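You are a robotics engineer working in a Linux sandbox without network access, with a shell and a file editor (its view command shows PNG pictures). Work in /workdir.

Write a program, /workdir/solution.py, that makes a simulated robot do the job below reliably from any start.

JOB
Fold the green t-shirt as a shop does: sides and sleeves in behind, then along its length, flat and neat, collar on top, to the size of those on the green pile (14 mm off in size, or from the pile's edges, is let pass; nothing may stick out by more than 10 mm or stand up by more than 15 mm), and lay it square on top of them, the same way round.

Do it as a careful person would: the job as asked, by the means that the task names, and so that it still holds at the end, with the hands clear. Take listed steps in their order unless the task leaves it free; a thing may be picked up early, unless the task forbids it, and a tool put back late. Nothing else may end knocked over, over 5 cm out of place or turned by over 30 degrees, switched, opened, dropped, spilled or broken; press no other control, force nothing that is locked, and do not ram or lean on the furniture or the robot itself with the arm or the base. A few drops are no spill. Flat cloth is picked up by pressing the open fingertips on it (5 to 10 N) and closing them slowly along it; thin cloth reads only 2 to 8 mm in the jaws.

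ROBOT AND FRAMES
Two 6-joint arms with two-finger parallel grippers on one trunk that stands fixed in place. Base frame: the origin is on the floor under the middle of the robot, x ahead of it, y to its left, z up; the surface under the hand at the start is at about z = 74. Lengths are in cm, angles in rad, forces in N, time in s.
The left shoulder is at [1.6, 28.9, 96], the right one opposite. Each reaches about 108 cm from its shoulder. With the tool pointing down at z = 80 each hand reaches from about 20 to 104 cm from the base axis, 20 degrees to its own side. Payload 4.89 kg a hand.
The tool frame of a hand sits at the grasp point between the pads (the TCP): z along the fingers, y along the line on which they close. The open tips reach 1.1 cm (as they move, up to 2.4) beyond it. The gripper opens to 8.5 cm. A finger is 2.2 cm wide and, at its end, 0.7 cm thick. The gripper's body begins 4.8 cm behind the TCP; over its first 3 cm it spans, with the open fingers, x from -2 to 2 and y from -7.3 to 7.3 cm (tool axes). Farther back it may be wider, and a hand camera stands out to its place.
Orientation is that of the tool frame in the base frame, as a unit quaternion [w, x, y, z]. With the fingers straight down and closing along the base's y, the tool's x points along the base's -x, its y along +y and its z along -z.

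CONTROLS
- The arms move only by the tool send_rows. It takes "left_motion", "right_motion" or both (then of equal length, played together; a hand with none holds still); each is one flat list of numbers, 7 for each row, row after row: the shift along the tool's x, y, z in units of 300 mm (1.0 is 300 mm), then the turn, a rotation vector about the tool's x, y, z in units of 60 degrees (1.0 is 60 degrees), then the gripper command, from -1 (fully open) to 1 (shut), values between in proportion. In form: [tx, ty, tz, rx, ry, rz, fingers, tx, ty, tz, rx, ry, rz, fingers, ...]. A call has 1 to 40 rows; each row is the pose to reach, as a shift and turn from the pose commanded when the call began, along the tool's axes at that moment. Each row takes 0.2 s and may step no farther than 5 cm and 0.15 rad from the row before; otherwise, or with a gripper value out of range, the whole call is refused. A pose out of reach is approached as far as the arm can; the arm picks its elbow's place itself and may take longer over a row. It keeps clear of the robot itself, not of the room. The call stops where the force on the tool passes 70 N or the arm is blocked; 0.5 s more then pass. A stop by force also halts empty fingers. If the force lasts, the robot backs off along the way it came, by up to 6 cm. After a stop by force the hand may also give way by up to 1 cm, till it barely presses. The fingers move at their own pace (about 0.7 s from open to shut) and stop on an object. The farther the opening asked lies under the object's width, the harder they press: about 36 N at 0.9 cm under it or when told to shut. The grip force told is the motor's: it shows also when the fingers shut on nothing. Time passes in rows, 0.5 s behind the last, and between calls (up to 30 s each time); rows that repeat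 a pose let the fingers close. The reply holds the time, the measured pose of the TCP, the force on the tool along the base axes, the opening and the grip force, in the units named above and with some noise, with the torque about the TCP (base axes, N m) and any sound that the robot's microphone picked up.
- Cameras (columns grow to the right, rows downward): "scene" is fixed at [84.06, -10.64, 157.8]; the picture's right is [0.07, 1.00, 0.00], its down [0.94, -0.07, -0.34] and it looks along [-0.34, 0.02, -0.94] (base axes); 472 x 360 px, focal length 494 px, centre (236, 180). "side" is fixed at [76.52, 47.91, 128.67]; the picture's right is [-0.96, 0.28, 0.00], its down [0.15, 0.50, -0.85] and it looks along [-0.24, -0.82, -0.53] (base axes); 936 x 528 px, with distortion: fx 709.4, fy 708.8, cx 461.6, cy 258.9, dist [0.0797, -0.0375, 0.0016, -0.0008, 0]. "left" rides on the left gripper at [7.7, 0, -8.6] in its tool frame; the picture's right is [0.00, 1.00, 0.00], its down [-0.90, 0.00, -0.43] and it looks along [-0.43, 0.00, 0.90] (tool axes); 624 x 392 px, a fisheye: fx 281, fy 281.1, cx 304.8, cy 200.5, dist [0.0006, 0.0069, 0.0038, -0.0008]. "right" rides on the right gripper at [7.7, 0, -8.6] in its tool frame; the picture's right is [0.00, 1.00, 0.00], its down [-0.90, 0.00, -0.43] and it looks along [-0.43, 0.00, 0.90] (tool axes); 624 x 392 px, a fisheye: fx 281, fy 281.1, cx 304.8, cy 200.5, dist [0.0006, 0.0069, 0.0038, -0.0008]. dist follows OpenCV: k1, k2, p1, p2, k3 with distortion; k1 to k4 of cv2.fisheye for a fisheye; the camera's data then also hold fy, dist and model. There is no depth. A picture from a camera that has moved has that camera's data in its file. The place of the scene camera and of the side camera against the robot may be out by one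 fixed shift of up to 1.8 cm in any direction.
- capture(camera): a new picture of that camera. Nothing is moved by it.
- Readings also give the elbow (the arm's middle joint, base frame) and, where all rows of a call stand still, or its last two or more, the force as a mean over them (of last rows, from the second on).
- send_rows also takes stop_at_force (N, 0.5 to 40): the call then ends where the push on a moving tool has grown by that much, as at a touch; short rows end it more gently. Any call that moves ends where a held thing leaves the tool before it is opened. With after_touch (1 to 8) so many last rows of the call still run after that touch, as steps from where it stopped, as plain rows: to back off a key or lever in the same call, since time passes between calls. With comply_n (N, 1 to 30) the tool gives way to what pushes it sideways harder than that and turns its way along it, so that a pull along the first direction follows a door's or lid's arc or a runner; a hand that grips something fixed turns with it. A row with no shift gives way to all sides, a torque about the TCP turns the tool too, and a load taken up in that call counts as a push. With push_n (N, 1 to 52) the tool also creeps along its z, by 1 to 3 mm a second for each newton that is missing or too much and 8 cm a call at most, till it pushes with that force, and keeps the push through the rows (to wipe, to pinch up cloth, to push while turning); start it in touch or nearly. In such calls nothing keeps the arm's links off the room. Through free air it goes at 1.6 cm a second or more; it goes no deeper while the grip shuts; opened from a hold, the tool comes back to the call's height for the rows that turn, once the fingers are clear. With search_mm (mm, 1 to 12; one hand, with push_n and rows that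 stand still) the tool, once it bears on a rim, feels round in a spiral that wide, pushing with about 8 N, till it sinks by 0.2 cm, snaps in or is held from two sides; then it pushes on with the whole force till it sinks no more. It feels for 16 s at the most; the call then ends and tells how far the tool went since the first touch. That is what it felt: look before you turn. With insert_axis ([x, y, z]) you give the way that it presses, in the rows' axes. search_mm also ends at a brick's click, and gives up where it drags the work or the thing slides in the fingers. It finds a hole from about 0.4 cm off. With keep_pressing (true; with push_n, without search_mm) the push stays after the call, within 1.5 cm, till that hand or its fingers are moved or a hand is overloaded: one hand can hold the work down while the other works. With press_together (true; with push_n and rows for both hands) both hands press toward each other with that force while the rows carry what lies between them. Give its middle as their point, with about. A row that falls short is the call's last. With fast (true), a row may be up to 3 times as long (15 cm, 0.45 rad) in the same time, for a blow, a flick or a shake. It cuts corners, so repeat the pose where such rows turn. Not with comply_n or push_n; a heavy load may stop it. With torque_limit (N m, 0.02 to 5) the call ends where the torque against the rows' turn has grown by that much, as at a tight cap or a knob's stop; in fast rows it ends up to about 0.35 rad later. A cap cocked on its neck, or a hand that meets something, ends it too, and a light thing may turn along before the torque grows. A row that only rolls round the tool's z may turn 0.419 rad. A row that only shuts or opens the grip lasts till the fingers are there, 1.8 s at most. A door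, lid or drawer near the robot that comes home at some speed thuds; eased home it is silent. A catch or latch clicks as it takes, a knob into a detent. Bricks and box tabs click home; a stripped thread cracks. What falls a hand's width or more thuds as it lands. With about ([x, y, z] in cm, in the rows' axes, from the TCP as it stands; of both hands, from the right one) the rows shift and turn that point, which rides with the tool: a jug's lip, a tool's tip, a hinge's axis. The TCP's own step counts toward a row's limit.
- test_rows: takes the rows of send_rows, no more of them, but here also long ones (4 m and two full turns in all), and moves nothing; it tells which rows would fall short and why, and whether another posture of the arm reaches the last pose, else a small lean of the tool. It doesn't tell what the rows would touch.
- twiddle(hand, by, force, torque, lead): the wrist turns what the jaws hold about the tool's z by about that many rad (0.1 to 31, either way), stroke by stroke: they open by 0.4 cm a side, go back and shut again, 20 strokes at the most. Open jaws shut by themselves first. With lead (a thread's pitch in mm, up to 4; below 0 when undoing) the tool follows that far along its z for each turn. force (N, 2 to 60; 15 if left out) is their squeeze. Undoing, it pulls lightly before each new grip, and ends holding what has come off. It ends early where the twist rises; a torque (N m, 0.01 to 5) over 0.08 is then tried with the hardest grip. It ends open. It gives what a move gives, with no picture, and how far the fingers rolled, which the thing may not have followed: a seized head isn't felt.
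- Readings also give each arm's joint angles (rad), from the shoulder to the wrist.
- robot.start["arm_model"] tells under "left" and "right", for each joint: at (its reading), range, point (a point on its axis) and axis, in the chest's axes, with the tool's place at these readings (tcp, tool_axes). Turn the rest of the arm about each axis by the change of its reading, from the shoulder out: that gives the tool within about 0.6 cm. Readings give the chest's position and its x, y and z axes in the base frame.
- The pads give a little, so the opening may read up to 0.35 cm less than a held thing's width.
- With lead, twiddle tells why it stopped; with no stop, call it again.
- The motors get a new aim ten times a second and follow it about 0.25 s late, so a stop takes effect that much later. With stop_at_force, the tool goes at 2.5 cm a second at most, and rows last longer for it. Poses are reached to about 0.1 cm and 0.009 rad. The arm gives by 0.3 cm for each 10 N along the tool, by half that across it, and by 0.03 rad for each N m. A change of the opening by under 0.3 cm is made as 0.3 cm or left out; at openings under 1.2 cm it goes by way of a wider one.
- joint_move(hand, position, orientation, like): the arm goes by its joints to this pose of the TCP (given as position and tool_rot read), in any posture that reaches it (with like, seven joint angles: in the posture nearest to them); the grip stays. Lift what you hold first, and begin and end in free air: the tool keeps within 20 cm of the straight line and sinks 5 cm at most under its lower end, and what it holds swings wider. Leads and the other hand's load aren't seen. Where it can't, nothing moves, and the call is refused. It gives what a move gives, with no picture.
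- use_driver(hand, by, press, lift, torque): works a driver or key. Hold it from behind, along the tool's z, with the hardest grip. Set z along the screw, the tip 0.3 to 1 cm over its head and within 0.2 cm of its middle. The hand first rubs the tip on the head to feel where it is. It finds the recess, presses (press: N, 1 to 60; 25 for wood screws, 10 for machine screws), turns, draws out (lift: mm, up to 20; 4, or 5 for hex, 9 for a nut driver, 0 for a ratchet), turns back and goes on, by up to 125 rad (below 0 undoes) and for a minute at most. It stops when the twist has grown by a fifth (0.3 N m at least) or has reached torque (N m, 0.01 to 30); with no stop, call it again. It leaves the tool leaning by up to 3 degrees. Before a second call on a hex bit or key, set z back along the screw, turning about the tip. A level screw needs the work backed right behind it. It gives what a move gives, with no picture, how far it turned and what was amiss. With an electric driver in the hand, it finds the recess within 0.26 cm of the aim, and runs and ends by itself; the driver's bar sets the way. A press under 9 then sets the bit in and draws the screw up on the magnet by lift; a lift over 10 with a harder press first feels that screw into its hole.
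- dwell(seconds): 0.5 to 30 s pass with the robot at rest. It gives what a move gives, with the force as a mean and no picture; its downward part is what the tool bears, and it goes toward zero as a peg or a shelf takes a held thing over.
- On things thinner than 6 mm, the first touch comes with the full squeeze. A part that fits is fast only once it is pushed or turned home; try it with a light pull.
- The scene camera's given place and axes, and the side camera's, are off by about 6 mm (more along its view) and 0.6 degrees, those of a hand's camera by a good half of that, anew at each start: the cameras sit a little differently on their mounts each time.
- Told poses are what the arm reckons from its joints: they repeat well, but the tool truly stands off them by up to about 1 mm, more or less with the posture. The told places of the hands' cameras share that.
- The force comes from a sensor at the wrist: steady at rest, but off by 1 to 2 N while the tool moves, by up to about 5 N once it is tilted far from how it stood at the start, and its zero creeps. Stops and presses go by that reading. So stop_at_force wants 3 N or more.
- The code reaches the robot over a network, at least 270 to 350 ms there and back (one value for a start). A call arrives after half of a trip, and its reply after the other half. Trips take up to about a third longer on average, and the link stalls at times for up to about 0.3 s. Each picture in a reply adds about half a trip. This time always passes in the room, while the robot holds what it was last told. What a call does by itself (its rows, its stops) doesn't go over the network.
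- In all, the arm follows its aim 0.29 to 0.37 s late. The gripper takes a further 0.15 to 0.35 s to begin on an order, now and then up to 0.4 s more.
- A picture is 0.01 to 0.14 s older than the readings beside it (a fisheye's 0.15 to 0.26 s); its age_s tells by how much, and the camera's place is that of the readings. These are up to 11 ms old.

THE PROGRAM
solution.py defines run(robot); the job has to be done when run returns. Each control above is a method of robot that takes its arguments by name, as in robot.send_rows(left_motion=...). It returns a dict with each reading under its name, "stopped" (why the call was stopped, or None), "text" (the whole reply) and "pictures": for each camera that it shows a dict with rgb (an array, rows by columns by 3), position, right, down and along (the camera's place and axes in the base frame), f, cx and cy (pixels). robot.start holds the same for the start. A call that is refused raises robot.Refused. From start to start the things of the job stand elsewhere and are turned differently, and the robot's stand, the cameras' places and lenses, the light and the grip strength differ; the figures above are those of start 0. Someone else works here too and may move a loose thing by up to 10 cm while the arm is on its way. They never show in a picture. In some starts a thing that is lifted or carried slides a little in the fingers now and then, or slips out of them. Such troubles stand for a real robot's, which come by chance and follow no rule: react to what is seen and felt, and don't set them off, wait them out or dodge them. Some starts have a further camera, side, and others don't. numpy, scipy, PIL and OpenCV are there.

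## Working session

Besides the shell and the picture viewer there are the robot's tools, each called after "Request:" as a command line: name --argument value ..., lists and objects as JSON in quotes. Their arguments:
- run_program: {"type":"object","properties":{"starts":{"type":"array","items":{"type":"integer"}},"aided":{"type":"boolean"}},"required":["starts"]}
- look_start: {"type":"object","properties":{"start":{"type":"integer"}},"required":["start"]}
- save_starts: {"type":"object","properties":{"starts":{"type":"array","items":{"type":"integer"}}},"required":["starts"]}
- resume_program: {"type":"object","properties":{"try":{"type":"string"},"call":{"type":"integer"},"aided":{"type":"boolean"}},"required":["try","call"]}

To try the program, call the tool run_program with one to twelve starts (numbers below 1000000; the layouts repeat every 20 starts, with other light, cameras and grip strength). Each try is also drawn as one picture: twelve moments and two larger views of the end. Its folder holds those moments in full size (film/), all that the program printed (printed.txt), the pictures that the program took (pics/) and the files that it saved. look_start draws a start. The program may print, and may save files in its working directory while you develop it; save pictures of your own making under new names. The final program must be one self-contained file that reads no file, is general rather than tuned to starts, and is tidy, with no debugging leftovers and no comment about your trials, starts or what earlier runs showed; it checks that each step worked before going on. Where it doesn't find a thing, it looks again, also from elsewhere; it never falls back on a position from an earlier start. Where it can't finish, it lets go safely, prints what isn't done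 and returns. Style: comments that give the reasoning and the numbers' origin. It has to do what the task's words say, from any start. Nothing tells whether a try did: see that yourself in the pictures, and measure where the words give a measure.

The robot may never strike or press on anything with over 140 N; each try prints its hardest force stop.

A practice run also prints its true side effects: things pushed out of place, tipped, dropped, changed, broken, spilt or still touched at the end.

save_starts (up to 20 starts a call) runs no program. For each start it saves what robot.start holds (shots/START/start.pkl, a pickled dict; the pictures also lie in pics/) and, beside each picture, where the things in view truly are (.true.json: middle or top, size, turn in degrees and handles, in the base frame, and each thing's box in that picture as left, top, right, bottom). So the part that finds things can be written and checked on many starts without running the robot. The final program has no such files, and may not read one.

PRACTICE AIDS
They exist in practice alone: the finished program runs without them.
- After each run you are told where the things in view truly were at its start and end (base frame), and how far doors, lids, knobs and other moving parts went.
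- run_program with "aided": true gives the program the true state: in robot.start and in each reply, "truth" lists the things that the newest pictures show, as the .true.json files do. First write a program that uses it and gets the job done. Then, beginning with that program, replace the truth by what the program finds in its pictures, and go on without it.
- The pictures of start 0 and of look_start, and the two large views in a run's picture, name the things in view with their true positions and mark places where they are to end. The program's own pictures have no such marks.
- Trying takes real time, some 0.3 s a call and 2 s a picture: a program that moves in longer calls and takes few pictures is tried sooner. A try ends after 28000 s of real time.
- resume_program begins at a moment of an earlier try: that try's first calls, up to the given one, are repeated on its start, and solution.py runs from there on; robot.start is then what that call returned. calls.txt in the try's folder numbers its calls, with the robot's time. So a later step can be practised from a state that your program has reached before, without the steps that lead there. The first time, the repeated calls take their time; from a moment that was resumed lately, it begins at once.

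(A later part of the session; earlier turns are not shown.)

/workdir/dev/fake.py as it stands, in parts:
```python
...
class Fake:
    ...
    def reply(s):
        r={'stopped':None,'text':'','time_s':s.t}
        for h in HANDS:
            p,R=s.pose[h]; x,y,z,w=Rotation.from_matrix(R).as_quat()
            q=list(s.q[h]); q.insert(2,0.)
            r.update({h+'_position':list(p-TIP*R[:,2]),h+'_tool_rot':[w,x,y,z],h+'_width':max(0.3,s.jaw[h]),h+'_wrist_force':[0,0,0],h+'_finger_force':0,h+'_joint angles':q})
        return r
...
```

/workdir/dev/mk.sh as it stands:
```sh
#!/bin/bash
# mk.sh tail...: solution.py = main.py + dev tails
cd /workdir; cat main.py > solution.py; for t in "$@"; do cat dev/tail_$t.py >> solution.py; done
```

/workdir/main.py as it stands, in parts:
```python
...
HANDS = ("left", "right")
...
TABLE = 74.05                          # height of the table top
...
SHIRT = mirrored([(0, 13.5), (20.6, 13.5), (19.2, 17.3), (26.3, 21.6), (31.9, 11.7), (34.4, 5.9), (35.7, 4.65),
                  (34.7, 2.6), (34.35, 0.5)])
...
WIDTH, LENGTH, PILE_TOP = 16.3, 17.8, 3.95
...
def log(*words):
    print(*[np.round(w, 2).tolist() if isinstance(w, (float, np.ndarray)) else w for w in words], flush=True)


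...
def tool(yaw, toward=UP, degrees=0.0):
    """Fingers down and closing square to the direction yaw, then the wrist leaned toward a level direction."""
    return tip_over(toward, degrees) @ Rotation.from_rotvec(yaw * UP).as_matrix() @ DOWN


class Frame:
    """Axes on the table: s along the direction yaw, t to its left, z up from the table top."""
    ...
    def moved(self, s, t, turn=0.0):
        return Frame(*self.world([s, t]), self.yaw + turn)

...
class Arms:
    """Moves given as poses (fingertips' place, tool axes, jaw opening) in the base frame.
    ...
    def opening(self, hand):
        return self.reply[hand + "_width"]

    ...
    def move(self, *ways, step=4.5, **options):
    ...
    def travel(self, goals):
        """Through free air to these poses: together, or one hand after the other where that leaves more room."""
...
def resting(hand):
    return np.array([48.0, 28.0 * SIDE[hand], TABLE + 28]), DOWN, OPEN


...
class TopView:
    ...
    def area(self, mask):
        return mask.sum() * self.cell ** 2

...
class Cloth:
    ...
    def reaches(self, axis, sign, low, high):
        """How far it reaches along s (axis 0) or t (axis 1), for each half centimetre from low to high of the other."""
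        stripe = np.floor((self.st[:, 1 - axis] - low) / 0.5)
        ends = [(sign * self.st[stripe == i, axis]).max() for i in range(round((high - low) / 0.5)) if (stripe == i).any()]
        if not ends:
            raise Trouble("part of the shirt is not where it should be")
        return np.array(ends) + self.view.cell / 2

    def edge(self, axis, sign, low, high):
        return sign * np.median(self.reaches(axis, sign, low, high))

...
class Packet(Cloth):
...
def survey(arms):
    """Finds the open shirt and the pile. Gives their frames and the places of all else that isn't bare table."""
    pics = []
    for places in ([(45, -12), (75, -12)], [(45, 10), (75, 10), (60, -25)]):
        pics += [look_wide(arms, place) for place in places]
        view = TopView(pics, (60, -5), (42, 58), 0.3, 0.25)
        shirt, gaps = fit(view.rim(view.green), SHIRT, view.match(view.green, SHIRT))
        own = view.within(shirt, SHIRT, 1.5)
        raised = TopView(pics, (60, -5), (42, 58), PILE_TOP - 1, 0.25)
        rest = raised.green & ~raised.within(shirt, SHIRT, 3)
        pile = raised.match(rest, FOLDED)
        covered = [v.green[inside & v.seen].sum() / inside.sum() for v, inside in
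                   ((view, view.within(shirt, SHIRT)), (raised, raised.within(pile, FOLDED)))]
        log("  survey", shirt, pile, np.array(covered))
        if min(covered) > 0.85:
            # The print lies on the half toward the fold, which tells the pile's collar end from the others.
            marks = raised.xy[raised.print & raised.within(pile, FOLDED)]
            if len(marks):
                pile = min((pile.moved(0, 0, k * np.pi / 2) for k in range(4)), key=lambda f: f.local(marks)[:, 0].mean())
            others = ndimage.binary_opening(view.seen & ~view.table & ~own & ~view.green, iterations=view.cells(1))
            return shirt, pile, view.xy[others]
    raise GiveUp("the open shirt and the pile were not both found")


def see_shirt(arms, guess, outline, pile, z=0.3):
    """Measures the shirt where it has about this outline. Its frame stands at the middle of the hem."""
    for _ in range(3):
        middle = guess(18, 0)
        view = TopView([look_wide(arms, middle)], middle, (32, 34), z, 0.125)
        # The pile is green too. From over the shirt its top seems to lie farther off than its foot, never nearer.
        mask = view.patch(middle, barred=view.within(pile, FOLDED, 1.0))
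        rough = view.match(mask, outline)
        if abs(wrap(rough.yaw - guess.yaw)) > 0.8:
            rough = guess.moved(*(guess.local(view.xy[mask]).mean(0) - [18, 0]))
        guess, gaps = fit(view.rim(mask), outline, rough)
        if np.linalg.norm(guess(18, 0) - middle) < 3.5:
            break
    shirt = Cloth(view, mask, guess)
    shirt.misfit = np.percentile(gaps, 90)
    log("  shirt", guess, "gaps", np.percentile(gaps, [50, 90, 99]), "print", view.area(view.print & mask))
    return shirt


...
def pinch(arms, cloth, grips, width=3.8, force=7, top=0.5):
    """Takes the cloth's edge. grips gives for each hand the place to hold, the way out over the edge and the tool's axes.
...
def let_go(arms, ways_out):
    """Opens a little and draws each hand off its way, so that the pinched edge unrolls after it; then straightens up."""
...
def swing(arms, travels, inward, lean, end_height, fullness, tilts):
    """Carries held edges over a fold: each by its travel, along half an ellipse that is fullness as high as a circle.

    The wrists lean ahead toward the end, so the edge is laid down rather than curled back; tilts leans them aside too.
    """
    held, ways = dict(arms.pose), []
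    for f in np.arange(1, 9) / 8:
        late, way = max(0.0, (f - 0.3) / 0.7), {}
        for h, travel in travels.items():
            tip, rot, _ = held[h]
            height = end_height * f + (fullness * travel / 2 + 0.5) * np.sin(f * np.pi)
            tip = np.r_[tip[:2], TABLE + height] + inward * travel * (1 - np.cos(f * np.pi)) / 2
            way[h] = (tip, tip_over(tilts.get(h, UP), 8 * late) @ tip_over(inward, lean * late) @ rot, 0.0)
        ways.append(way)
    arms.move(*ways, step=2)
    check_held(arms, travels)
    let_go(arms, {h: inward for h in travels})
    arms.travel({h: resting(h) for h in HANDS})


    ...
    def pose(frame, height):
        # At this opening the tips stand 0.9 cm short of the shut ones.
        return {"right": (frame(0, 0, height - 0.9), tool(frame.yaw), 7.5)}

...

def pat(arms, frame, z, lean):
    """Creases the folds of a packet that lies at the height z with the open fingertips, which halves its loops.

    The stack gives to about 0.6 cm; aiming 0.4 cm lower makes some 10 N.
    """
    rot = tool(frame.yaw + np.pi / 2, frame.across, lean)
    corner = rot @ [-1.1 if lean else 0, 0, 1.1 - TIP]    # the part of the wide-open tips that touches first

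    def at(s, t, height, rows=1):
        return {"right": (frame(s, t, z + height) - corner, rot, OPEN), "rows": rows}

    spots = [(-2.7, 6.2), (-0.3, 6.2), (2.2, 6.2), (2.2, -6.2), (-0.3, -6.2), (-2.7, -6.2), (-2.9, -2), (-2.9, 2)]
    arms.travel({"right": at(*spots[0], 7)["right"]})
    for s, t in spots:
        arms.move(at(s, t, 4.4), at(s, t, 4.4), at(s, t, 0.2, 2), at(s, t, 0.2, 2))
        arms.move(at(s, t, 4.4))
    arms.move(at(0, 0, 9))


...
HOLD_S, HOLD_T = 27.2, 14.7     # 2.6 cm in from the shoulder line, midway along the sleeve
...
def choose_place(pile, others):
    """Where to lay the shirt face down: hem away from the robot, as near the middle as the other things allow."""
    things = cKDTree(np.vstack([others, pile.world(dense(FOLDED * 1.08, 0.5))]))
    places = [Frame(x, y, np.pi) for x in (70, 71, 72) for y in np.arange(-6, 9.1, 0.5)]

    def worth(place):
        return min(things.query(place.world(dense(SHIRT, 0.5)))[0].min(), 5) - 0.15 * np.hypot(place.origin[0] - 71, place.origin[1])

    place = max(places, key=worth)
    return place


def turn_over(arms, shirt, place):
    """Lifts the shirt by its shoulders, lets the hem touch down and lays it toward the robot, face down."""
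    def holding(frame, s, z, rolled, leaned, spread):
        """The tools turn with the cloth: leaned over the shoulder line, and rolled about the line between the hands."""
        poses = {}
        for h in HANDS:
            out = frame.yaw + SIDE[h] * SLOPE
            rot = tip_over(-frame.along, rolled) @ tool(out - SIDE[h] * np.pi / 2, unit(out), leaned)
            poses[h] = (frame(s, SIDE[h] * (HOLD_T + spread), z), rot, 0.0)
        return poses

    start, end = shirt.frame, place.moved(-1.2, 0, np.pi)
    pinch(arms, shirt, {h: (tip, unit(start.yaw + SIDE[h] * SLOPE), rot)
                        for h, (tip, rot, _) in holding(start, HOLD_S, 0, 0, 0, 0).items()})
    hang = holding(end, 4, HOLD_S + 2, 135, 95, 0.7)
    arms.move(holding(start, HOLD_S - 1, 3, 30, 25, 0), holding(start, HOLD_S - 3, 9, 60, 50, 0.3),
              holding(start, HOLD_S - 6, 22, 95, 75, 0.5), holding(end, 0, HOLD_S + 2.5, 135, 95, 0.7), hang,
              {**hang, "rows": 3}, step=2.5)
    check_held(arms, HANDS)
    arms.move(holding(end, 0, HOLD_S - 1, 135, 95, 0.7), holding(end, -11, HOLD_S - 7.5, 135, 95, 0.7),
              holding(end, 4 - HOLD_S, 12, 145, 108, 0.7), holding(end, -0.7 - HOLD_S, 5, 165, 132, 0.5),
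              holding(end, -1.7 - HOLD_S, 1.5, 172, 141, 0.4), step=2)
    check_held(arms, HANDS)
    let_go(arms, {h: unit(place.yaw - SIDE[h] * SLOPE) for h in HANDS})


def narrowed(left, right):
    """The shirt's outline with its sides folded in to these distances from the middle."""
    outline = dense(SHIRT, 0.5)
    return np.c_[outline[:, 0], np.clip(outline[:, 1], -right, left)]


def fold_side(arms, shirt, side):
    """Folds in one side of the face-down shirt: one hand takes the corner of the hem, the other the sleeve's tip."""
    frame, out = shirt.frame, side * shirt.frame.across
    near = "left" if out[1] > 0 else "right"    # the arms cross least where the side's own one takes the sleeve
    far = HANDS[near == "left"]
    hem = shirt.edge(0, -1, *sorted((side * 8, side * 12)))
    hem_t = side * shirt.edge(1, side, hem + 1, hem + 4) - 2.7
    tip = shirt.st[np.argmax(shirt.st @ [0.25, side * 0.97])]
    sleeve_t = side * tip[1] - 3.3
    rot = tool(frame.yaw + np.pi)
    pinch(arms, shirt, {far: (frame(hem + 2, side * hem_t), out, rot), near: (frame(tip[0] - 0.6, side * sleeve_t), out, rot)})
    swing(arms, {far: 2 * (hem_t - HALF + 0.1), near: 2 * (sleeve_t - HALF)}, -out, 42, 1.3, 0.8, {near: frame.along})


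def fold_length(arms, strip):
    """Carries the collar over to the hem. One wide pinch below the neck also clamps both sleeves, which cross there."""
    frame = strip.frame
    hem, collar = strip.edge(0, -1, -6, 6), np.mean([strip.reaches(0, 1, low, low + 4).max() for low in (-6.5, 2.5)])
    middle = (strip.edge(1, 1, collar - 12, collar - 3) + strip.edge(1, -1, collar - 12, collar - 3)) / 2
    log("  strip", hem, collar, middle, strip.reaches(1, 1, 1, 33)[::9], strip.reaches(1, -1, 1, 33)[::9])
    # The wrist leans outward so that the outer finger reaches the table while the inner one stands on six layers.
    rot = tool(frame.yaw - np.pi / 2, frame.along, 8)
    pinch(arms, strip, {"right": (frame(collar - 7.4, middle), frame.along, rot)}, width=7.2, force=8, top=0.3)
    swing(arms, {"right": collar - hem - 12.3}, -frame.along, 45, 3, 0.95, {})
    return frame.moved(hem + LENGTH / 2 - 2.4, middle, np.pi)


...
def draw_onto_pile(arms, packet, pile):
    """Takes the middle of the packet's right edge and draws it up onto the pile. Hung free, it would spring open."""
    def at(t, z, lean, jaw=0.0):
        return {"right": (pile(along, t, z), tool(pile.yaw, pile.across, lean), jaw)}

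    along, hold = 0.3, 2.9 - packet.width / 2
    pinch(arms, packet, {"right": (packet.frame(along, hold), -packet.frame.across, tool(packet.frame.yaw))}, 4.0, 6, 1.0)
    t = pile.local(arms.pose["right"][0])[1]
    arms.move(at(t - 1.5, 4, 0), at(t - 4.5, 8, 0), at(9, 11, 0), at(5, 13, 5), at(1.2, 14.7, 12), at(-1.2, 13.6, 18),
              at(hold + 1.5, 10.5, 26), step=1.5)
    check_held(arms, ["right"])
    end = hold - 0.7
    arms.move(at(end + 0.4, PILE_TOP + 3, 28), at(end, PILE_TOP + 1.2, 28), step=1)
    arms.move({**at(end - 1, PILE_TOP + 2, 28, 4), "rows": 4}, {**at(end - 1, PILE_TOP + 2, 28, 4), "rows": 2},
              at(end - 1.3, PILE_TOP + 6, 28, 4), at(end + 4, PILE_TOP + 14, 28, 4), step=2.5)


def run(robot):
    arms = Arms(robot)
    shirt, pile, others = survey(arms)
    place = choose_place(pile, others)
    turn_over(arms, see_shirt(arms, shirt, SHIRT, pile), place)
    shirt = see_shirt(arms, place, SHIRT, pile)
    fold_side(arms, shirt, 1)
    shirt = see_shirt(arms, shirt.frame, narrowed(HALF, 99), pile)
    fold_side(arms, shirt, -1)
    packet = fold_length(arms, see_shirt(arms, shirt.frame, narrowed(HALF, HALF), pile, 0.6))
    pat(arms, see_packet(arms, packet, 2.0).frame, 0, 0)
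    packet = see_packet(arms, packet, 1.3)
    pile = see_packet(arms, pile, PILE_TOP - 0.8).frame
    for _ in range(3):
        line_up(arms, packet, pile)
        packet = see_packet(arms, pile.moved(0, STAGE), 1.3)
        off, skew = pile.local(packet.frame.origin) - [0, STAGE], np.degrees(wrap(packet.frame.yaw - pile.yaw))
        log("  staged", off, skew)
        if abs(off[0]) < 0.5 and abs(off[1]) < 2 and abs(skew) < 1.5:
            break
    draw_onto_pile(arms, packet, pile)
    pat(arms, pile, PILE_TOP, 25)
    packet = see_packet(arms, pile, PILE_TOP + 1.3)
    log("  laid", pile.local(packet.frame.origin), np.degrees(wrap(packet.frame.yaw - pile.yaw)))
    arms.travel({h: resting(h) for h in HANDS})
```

View /workdir/dev/s.png

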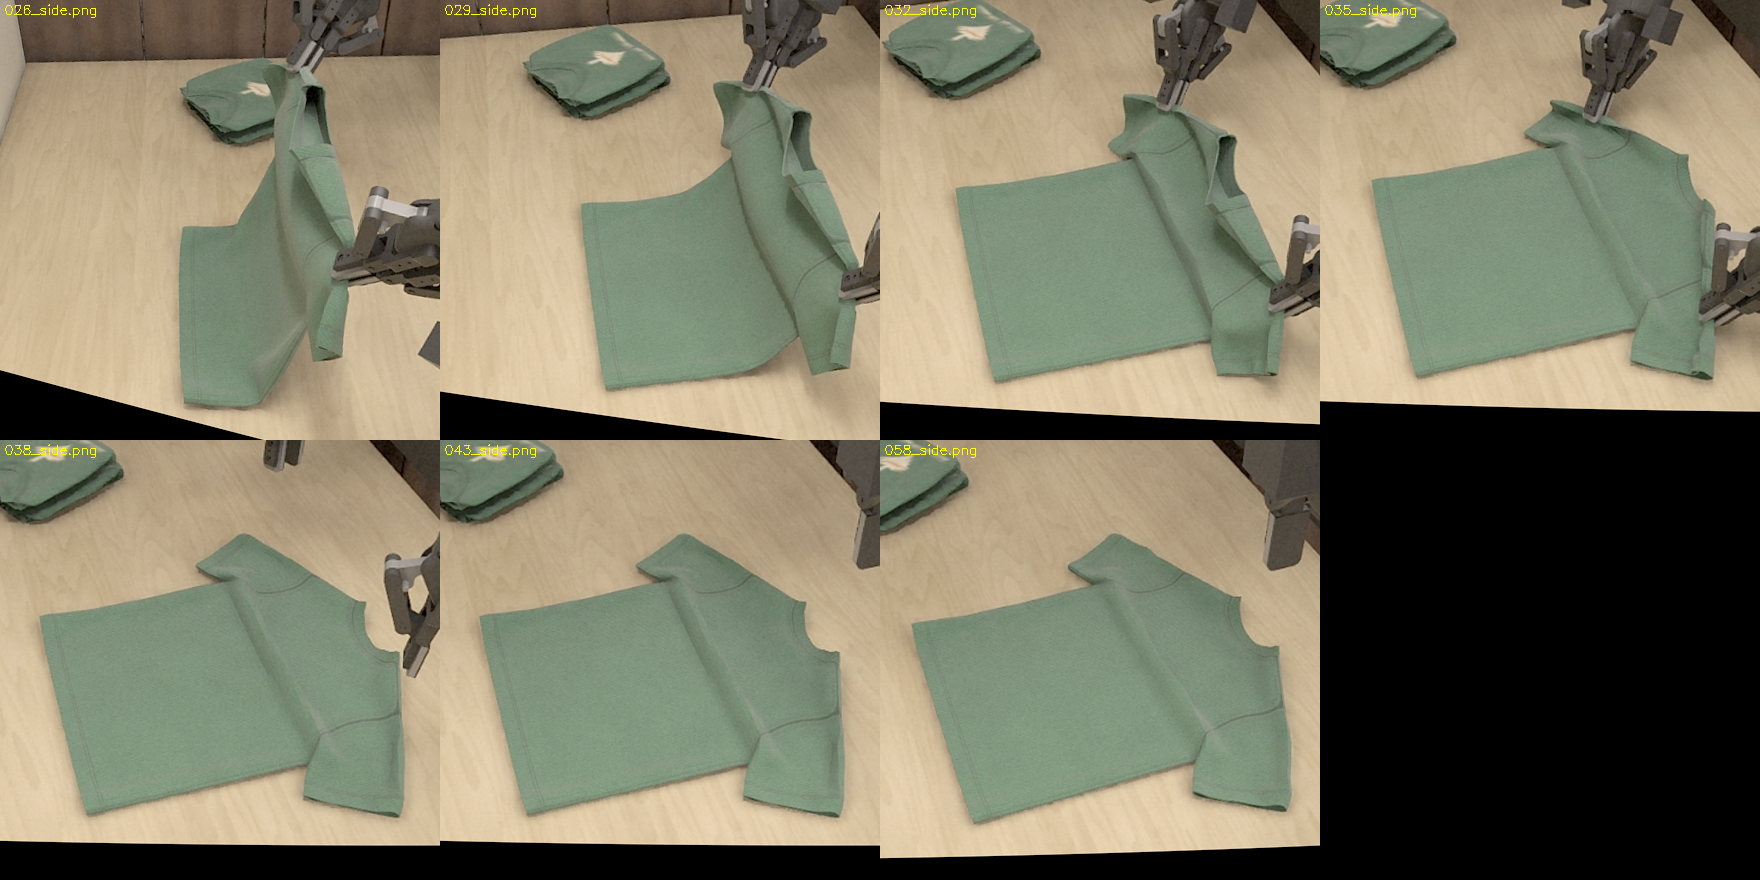

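```bash
cd /workdir
tail -3 runs/044_start67/calls.txt
cat > dev/tail_e.py <<'E'

def stretch(arms, f, t, by=2.5):
    near = "left" if f(0, t)[1] > f(0, 0)[1] else "right"; far = HANDS[near == "left"]
    def at(d, z, zf=None): return {far: (f(4, t, (z if zf is None else zf) - 0.9), tool(0), 7.5), near: (f(27.5 + d, t * (1 + 0.03 * d), z - 0.9), tool(0), 7.5)}
    arms.travel(at(0, 6)); arms.move(at(0, 0.6)); arms.move({**at(0, 0.6), "rows": 6}, push_n=4)
    z = arms.pose[near][0][2] - TABLE + 0.9; zf = arms.pose[far][0][2] - TABLE + 0.9
    arms.move(at(by, z, zf), {**at(by, z, zf), "rows": 2}, step=0.8, push_n=4); log("F", arms.reply[near + "_wrist_force"], arms.reply[far + "_wrist_force"], z, zf)
    arms.move(at(by, 6)); arms.travel({h: resting(h) for h in HANDS})

def run(robot):
    arms = Arms(robot); pile = Frame(64.3, -40.4, 0.47)
    f = Frame(66.8, -0.17 + 0.6, np.pi)
    for t in (0, 8, -8):
        stretch(arms, f, t)
        shirt = see_shirt(arms, f, SHIRT, pile); f = shirt.frame
        log("len", shirt.edge(0, -1, -6, 6), shirt.reaches(0, 1, -6.5, 6.5).max())
E
dev/mk.sh truth x e
```

```text
46 69.5 s send_rows
47 69.8 s capture
48 70.5 s capture
```

Request:
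resume_program --try "runs/044_start67" --call 48 --aided true

```text
start 67: the program ran to its end; ended at 128 s after 30 calls; force stops 0; side effects: none; picture: runs/045_start67/film.png
truly, at the start (base frame, cm): green t-shirt middle [69.1, 1.5, 74.2], its own corners (two of the hem, then the upper outer ends) [[52.8, 17.2, 74.2], [49.3, -9.5, 74.4], [75.0, -20.4, 74.3], [80.5, 21.0, 74.3]], the middle of its top edge [85.0, -0.6, 74.2], 100% lying open; folded green t-shirt middle [64.3, -40.4, 77.0], turned -63.0 degrees; folded green t-shirt middle [63.8, -39.8, 75.0], turned -66.0 degrees; duster middle [61.2, 38.1, 75.8], its own corners [[58.7, 49.2, 74.5], [60.5, 39.6, 74.1], [70.1, 29.6, 74.8], [55.1, 40.9, 74.3]], 25% lying open
truly, at the end (base frame, cm): green t-shirt middle [47.3, 0.8, 74.3], its own corners (two of the hem, then the upper outer ends) [[65.3, 13.6, 74.2], [64.4, -12.4, 74.9], [39.0, -19.0, 75.0], [38.8, 20.7, 74.9]], the middle of its top edge [31.7, 0.9, 74.2], 100% lying open; duster middle [61.2, 38.1, 75.8], its own corners [[58.7, 49.2, 74.5], [60.5, 39.6, 74.1], [70.1, 29.6, 74.8], [55.1, 40.9, 74.3]], 25% lying open
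F [3.1, 0.1, 5.5] [-1.7, 0.3, 4.3] -0.07 -0.06
  shirt (66.64, -0.26, 179.1 deg) gaps [0.29, 0.68, 0.84] print 0.0
    top 1.45 [26.4, 19.6] [26.4, -20.5]
len 0.2 35.58
F [2.6, -0.1, 5.0] [-0.9, -0.2, 4.6] -0.05 -0.04
  shirt (66.16, -0.88, 178.0 deg) gaps [0.3, 0.95, 1.42] print 0.0
    top 1.45 [26.7, 19.5] [26.4, -20.5]
len 0.25 35.45
F [4.0, -0.6, 4.0] [-2.3, -1.5, 4.1] -0.05 -0.04
  shirt (65.56, 0.60, 179.5 deg) gaps [0.28, 0.96, 1.27] print 0.0
    top 1.45 [26.4, 19.8] [26.9, -19.9]
len 0.15 35.37
```

```bash
cd /workdir; python3 dev/zs.py 3 500 22 '_side' 50,0,75
```

```text
(no output)
```

View /workdir/dev/s.png

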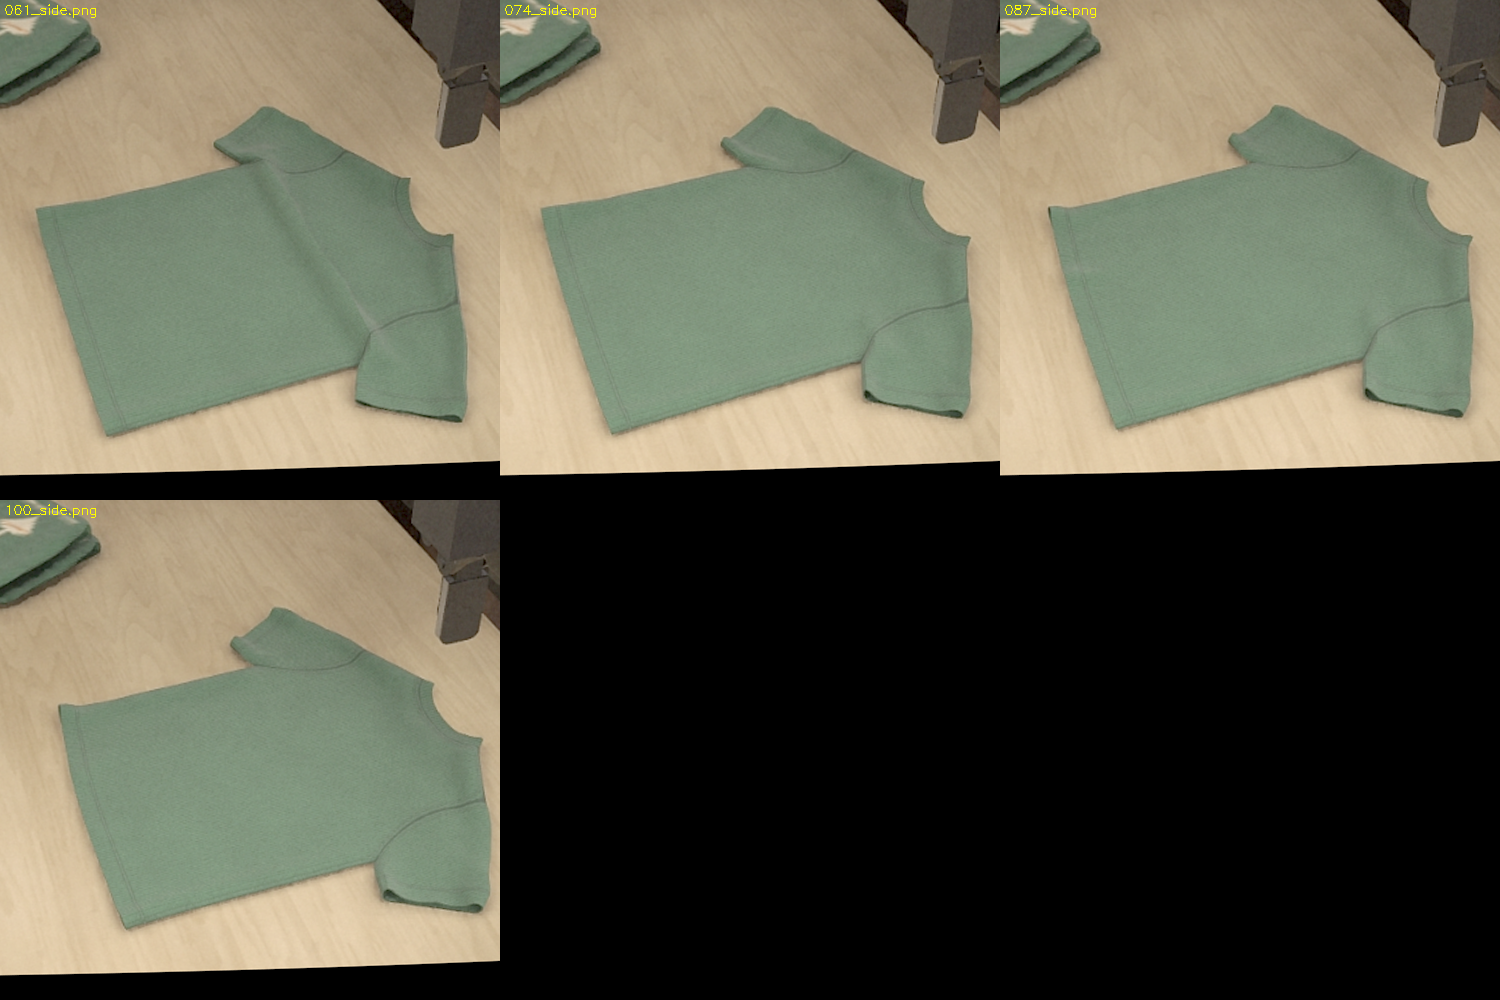

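```bash
cd /workdir
python3 - <<'P'
s=open('/workdir/main.py').read()
def rep(a,b):
    global s
    assert s.count(a)==1,a
    s=s.replace(a,b)
rep("""    places = [Frame(x, y, np.pi) for x in (70, 71, 72) for y in np.arange(-6, 9.1, 0.5)]
""","""    places = [Frame(72.5, y, np.pi) for y in np.arange(-6, 8.1, 0.5)]
""")
rep("min(), 5) - 0.15 * np.hypot(place.origin[0] - 71, place.origin[1])","min(), 4) - 0.15 * abs(place.origin[1])")
rep("start, end = shirt.frame, place.moved(-1.2, 0, np.pi)","start, end = shirt.frame, place.moved(0, 0, np.pi)")
rep("hang = holding(end, 4, HOLD_S + 2","hang = holding(end, 3.5, HOLD_S + 2")
rep("""    arms.move(holding(end, 0, HOLD_S - 1, 135, 95, 0.7), holding(end, -11, HOLD_S - 7.5, 135, 95, 0.7),
              holding(end, 4 - HOLD_S, 12, 145, 108, 0.7), holding(end, -0.7 - HOLD_S, 5, 165, 132, 0.5),
              holding(end, -1.7 - HOLD_S, 1.5, 172, 141, 0.4), step=2)
""","""    arms.move(holding(end, -0.5, HOLD_S - 1, 135, 95, 0.7), holding(end, -11, HOLD_S - 7.5, 135, 95, 0.7),
              holding(end, -19.7, 12, 145, 108, 0.7), holding(end, -25.4, 5, 165, 132, 0.5),
              holding(end, -27.4, 1.5, 172, 141, 0.4), step=2)
""")
rep('''def narrowed(''','''def smooth(arms, shirt, by):
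    """Pulls out the ridge that the swag between the hands leaves: one hand holds the hem, the other strokes the yoke."""
    def at(shift, z):
        return {h: (shirt.frame(s, 0, z - 0.9), tool(shirt.frame.yaw + np.pi), 7.5) for h, s in (("left", 4), ("right", 27.5 + shift))}

    arms.travel(at(0, 6))
    arms.move(at(0, 0.6))
    arms.move({**at(0, 0.6), "rows": 6}, push_n=4)
    z = np.mean([arms.pose[h][0][2] for h in HANDS]) - TABLE + 0.9
    arms.move(at(by, z), {**at(by, z), "rows": 2}, step=0.8, push_n=4)
    arms.move(at(by, 8))


def narrowed(''')
rep('''def pat(''','''def brush(arms, hand, frame, start, end, jaw):
    """Strokes lightly along a frame's s from one (s, height) to another, which tips over what stands curled back."""
    def at(s, height):
        return {hand: (frame(s, 0, height - (0.9 if jaw else 0)), tool(0 if abs(frame.along[0]) < 0.7 else frame.yaw), jaw)}

    arms.travel(at(start[0], start[1] + 6))
    arms.move(at(*start), at(*end), step=2)
    arms.move(at(end[0], end[1] + 7))


def pat(''')
rep("""    let_go(arms, {h: inward for h in travels})
    arms.travel({h: resting(h) for h in HANDS})
""","""    let_go(arms, {h: inward for h in travels})
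""")
rep("""    sleeve_t = side * tip[1] - 3.3
""","""    sleeve_t = side * tip[1] - VAR["gather"]
""")
rep("""    pinch(arms, shirt, {far: (frame(hem + 2, side * hem_t), out, rot), near: (frame(tip[0] - 0.6, side * sleeve_t), out, rot)})
""","""    pinch(arms, shirt, {far: (frame(hem + 2, side * hem_t), out, rot), near: (frame(tip[0] - 0.6, side * sleeve_t), out, rot)}, VAR["gather"] + 0.5)
""")
rep("hem_t = side * shirt.edge(1, side, hem + 1, hem + 4) - 2.7","hem_t = side * shirt.edge(1, side, hem + 1, hem + 4) - VAR['gather'] * 0.82")
rep("""-out, 42, 1.3, 0.8, {near: frame.along})
""","""-out, 42, 1.3, 0.8, {near: frame.along})
    if VAR["brush"]:
        arms.move({far: resting(far)})
        height = 1.2 if side > 0 else 1.6
        brush(arms, near, frame.moved(tip[0] - 1.5, 0, -side * np.pi / 2), (-3.5, height), (7, height), 0)
    arms.travel({h: resting(h) for h in HANDS})
""")
rep("""    return frame.moved(hem + LENGTH / 2 - 2.4, middle, np.pi)
""","""    packet = frame.moved(hem + LENGTH / 2 - 2.4, middle, np.pi)
    brush(arms, "right", packet, (-4, 2.6), (11, 1.6), 7.5)
    return packet
""")
rep("""-packet.frame.across, tool(packet.frame.yaw))}, 4.0, 6, 1.0)""","""-packet.frame.across, tool(packet.frame.yaw, -packet.frame.across, 10))}, 4.4, 6, 0.7)
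    log("  held", arms.opening("right"))""")
rep("along, hold = 0.3, 2.9 -","along, hold = 0.3, 3.1 -")
rep("""    shirt = see_shirt(arms, place, SHIRT, pile)
    fold_side""","""    shirt = see_shirt(arms, place, SHIRT, pile)
    for _ in range(2):
        short = 35.4 - shirt.reaches(0, 1, -6.5, 6.5).max() + shirt.edge(0, -1, -6, 6)
        log("  short", short)
        if short < 0.5:
            break
        smooth(arms, shirt, short + 0.6)
        shirt = see_shirt(arms, shirt.frame, SHIRT, pile)
    fold_side""")
rep("""    log("  packet", packet.frame, "template", guess, "size\"""","""    log("  packet", packet.frame, "size\"""")
rep("""    log("  shirt", guess, "gaps", np.percentile(gaps, [50, 90, 99]), "print", view.area(view.print & mask))""","""    log("  shirt", guess, np.percentile(gaps, [50, 90, 99]))""")
rep("""        log("  survey", shirt, pile, np.array(covered))
""","")
open('/workdir/main.py','w').write(s)
P
cat > dev/tail_e.py <<'E'

LAY = [(72.5,-46.5),(70.4,-34.8),(48.6,-36.2),(45.8,-27.3),(57,-31.3),(69.6,-34.6),(50.6,-34.6),(64.3,-40.4),(70,-33.9),(60.8,-38.2),(67.9,-34.1),(58.6,-36.1),(55.4,-39.1),(53.1,-33.1),(71.2,-33.3),(49.7,-36.9),(46.9,-41.6),(54.5,-29.8),(59.4,-32.7),(45.5,-32.8)]
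VAR = {}
_run = run
def run(robot):
    c = [t["centre"] for t in robot.start["truth"] if t["name"].startswith("folded") and t["centre"][2] > 76][0]
    k = int(np.argmin(np.linalg.norm(np.array(LAY) - c[:2], axis=1)))
    VAR.update([dict(gather=3.3, brush=0), dict(gather=2.4, brush=0), dict(gather=3.3, brush=1)][k % 3]); print(k, VAR)
    _run(robot)
E
dev/mk.sh truth e
```

```text
(no output)
```

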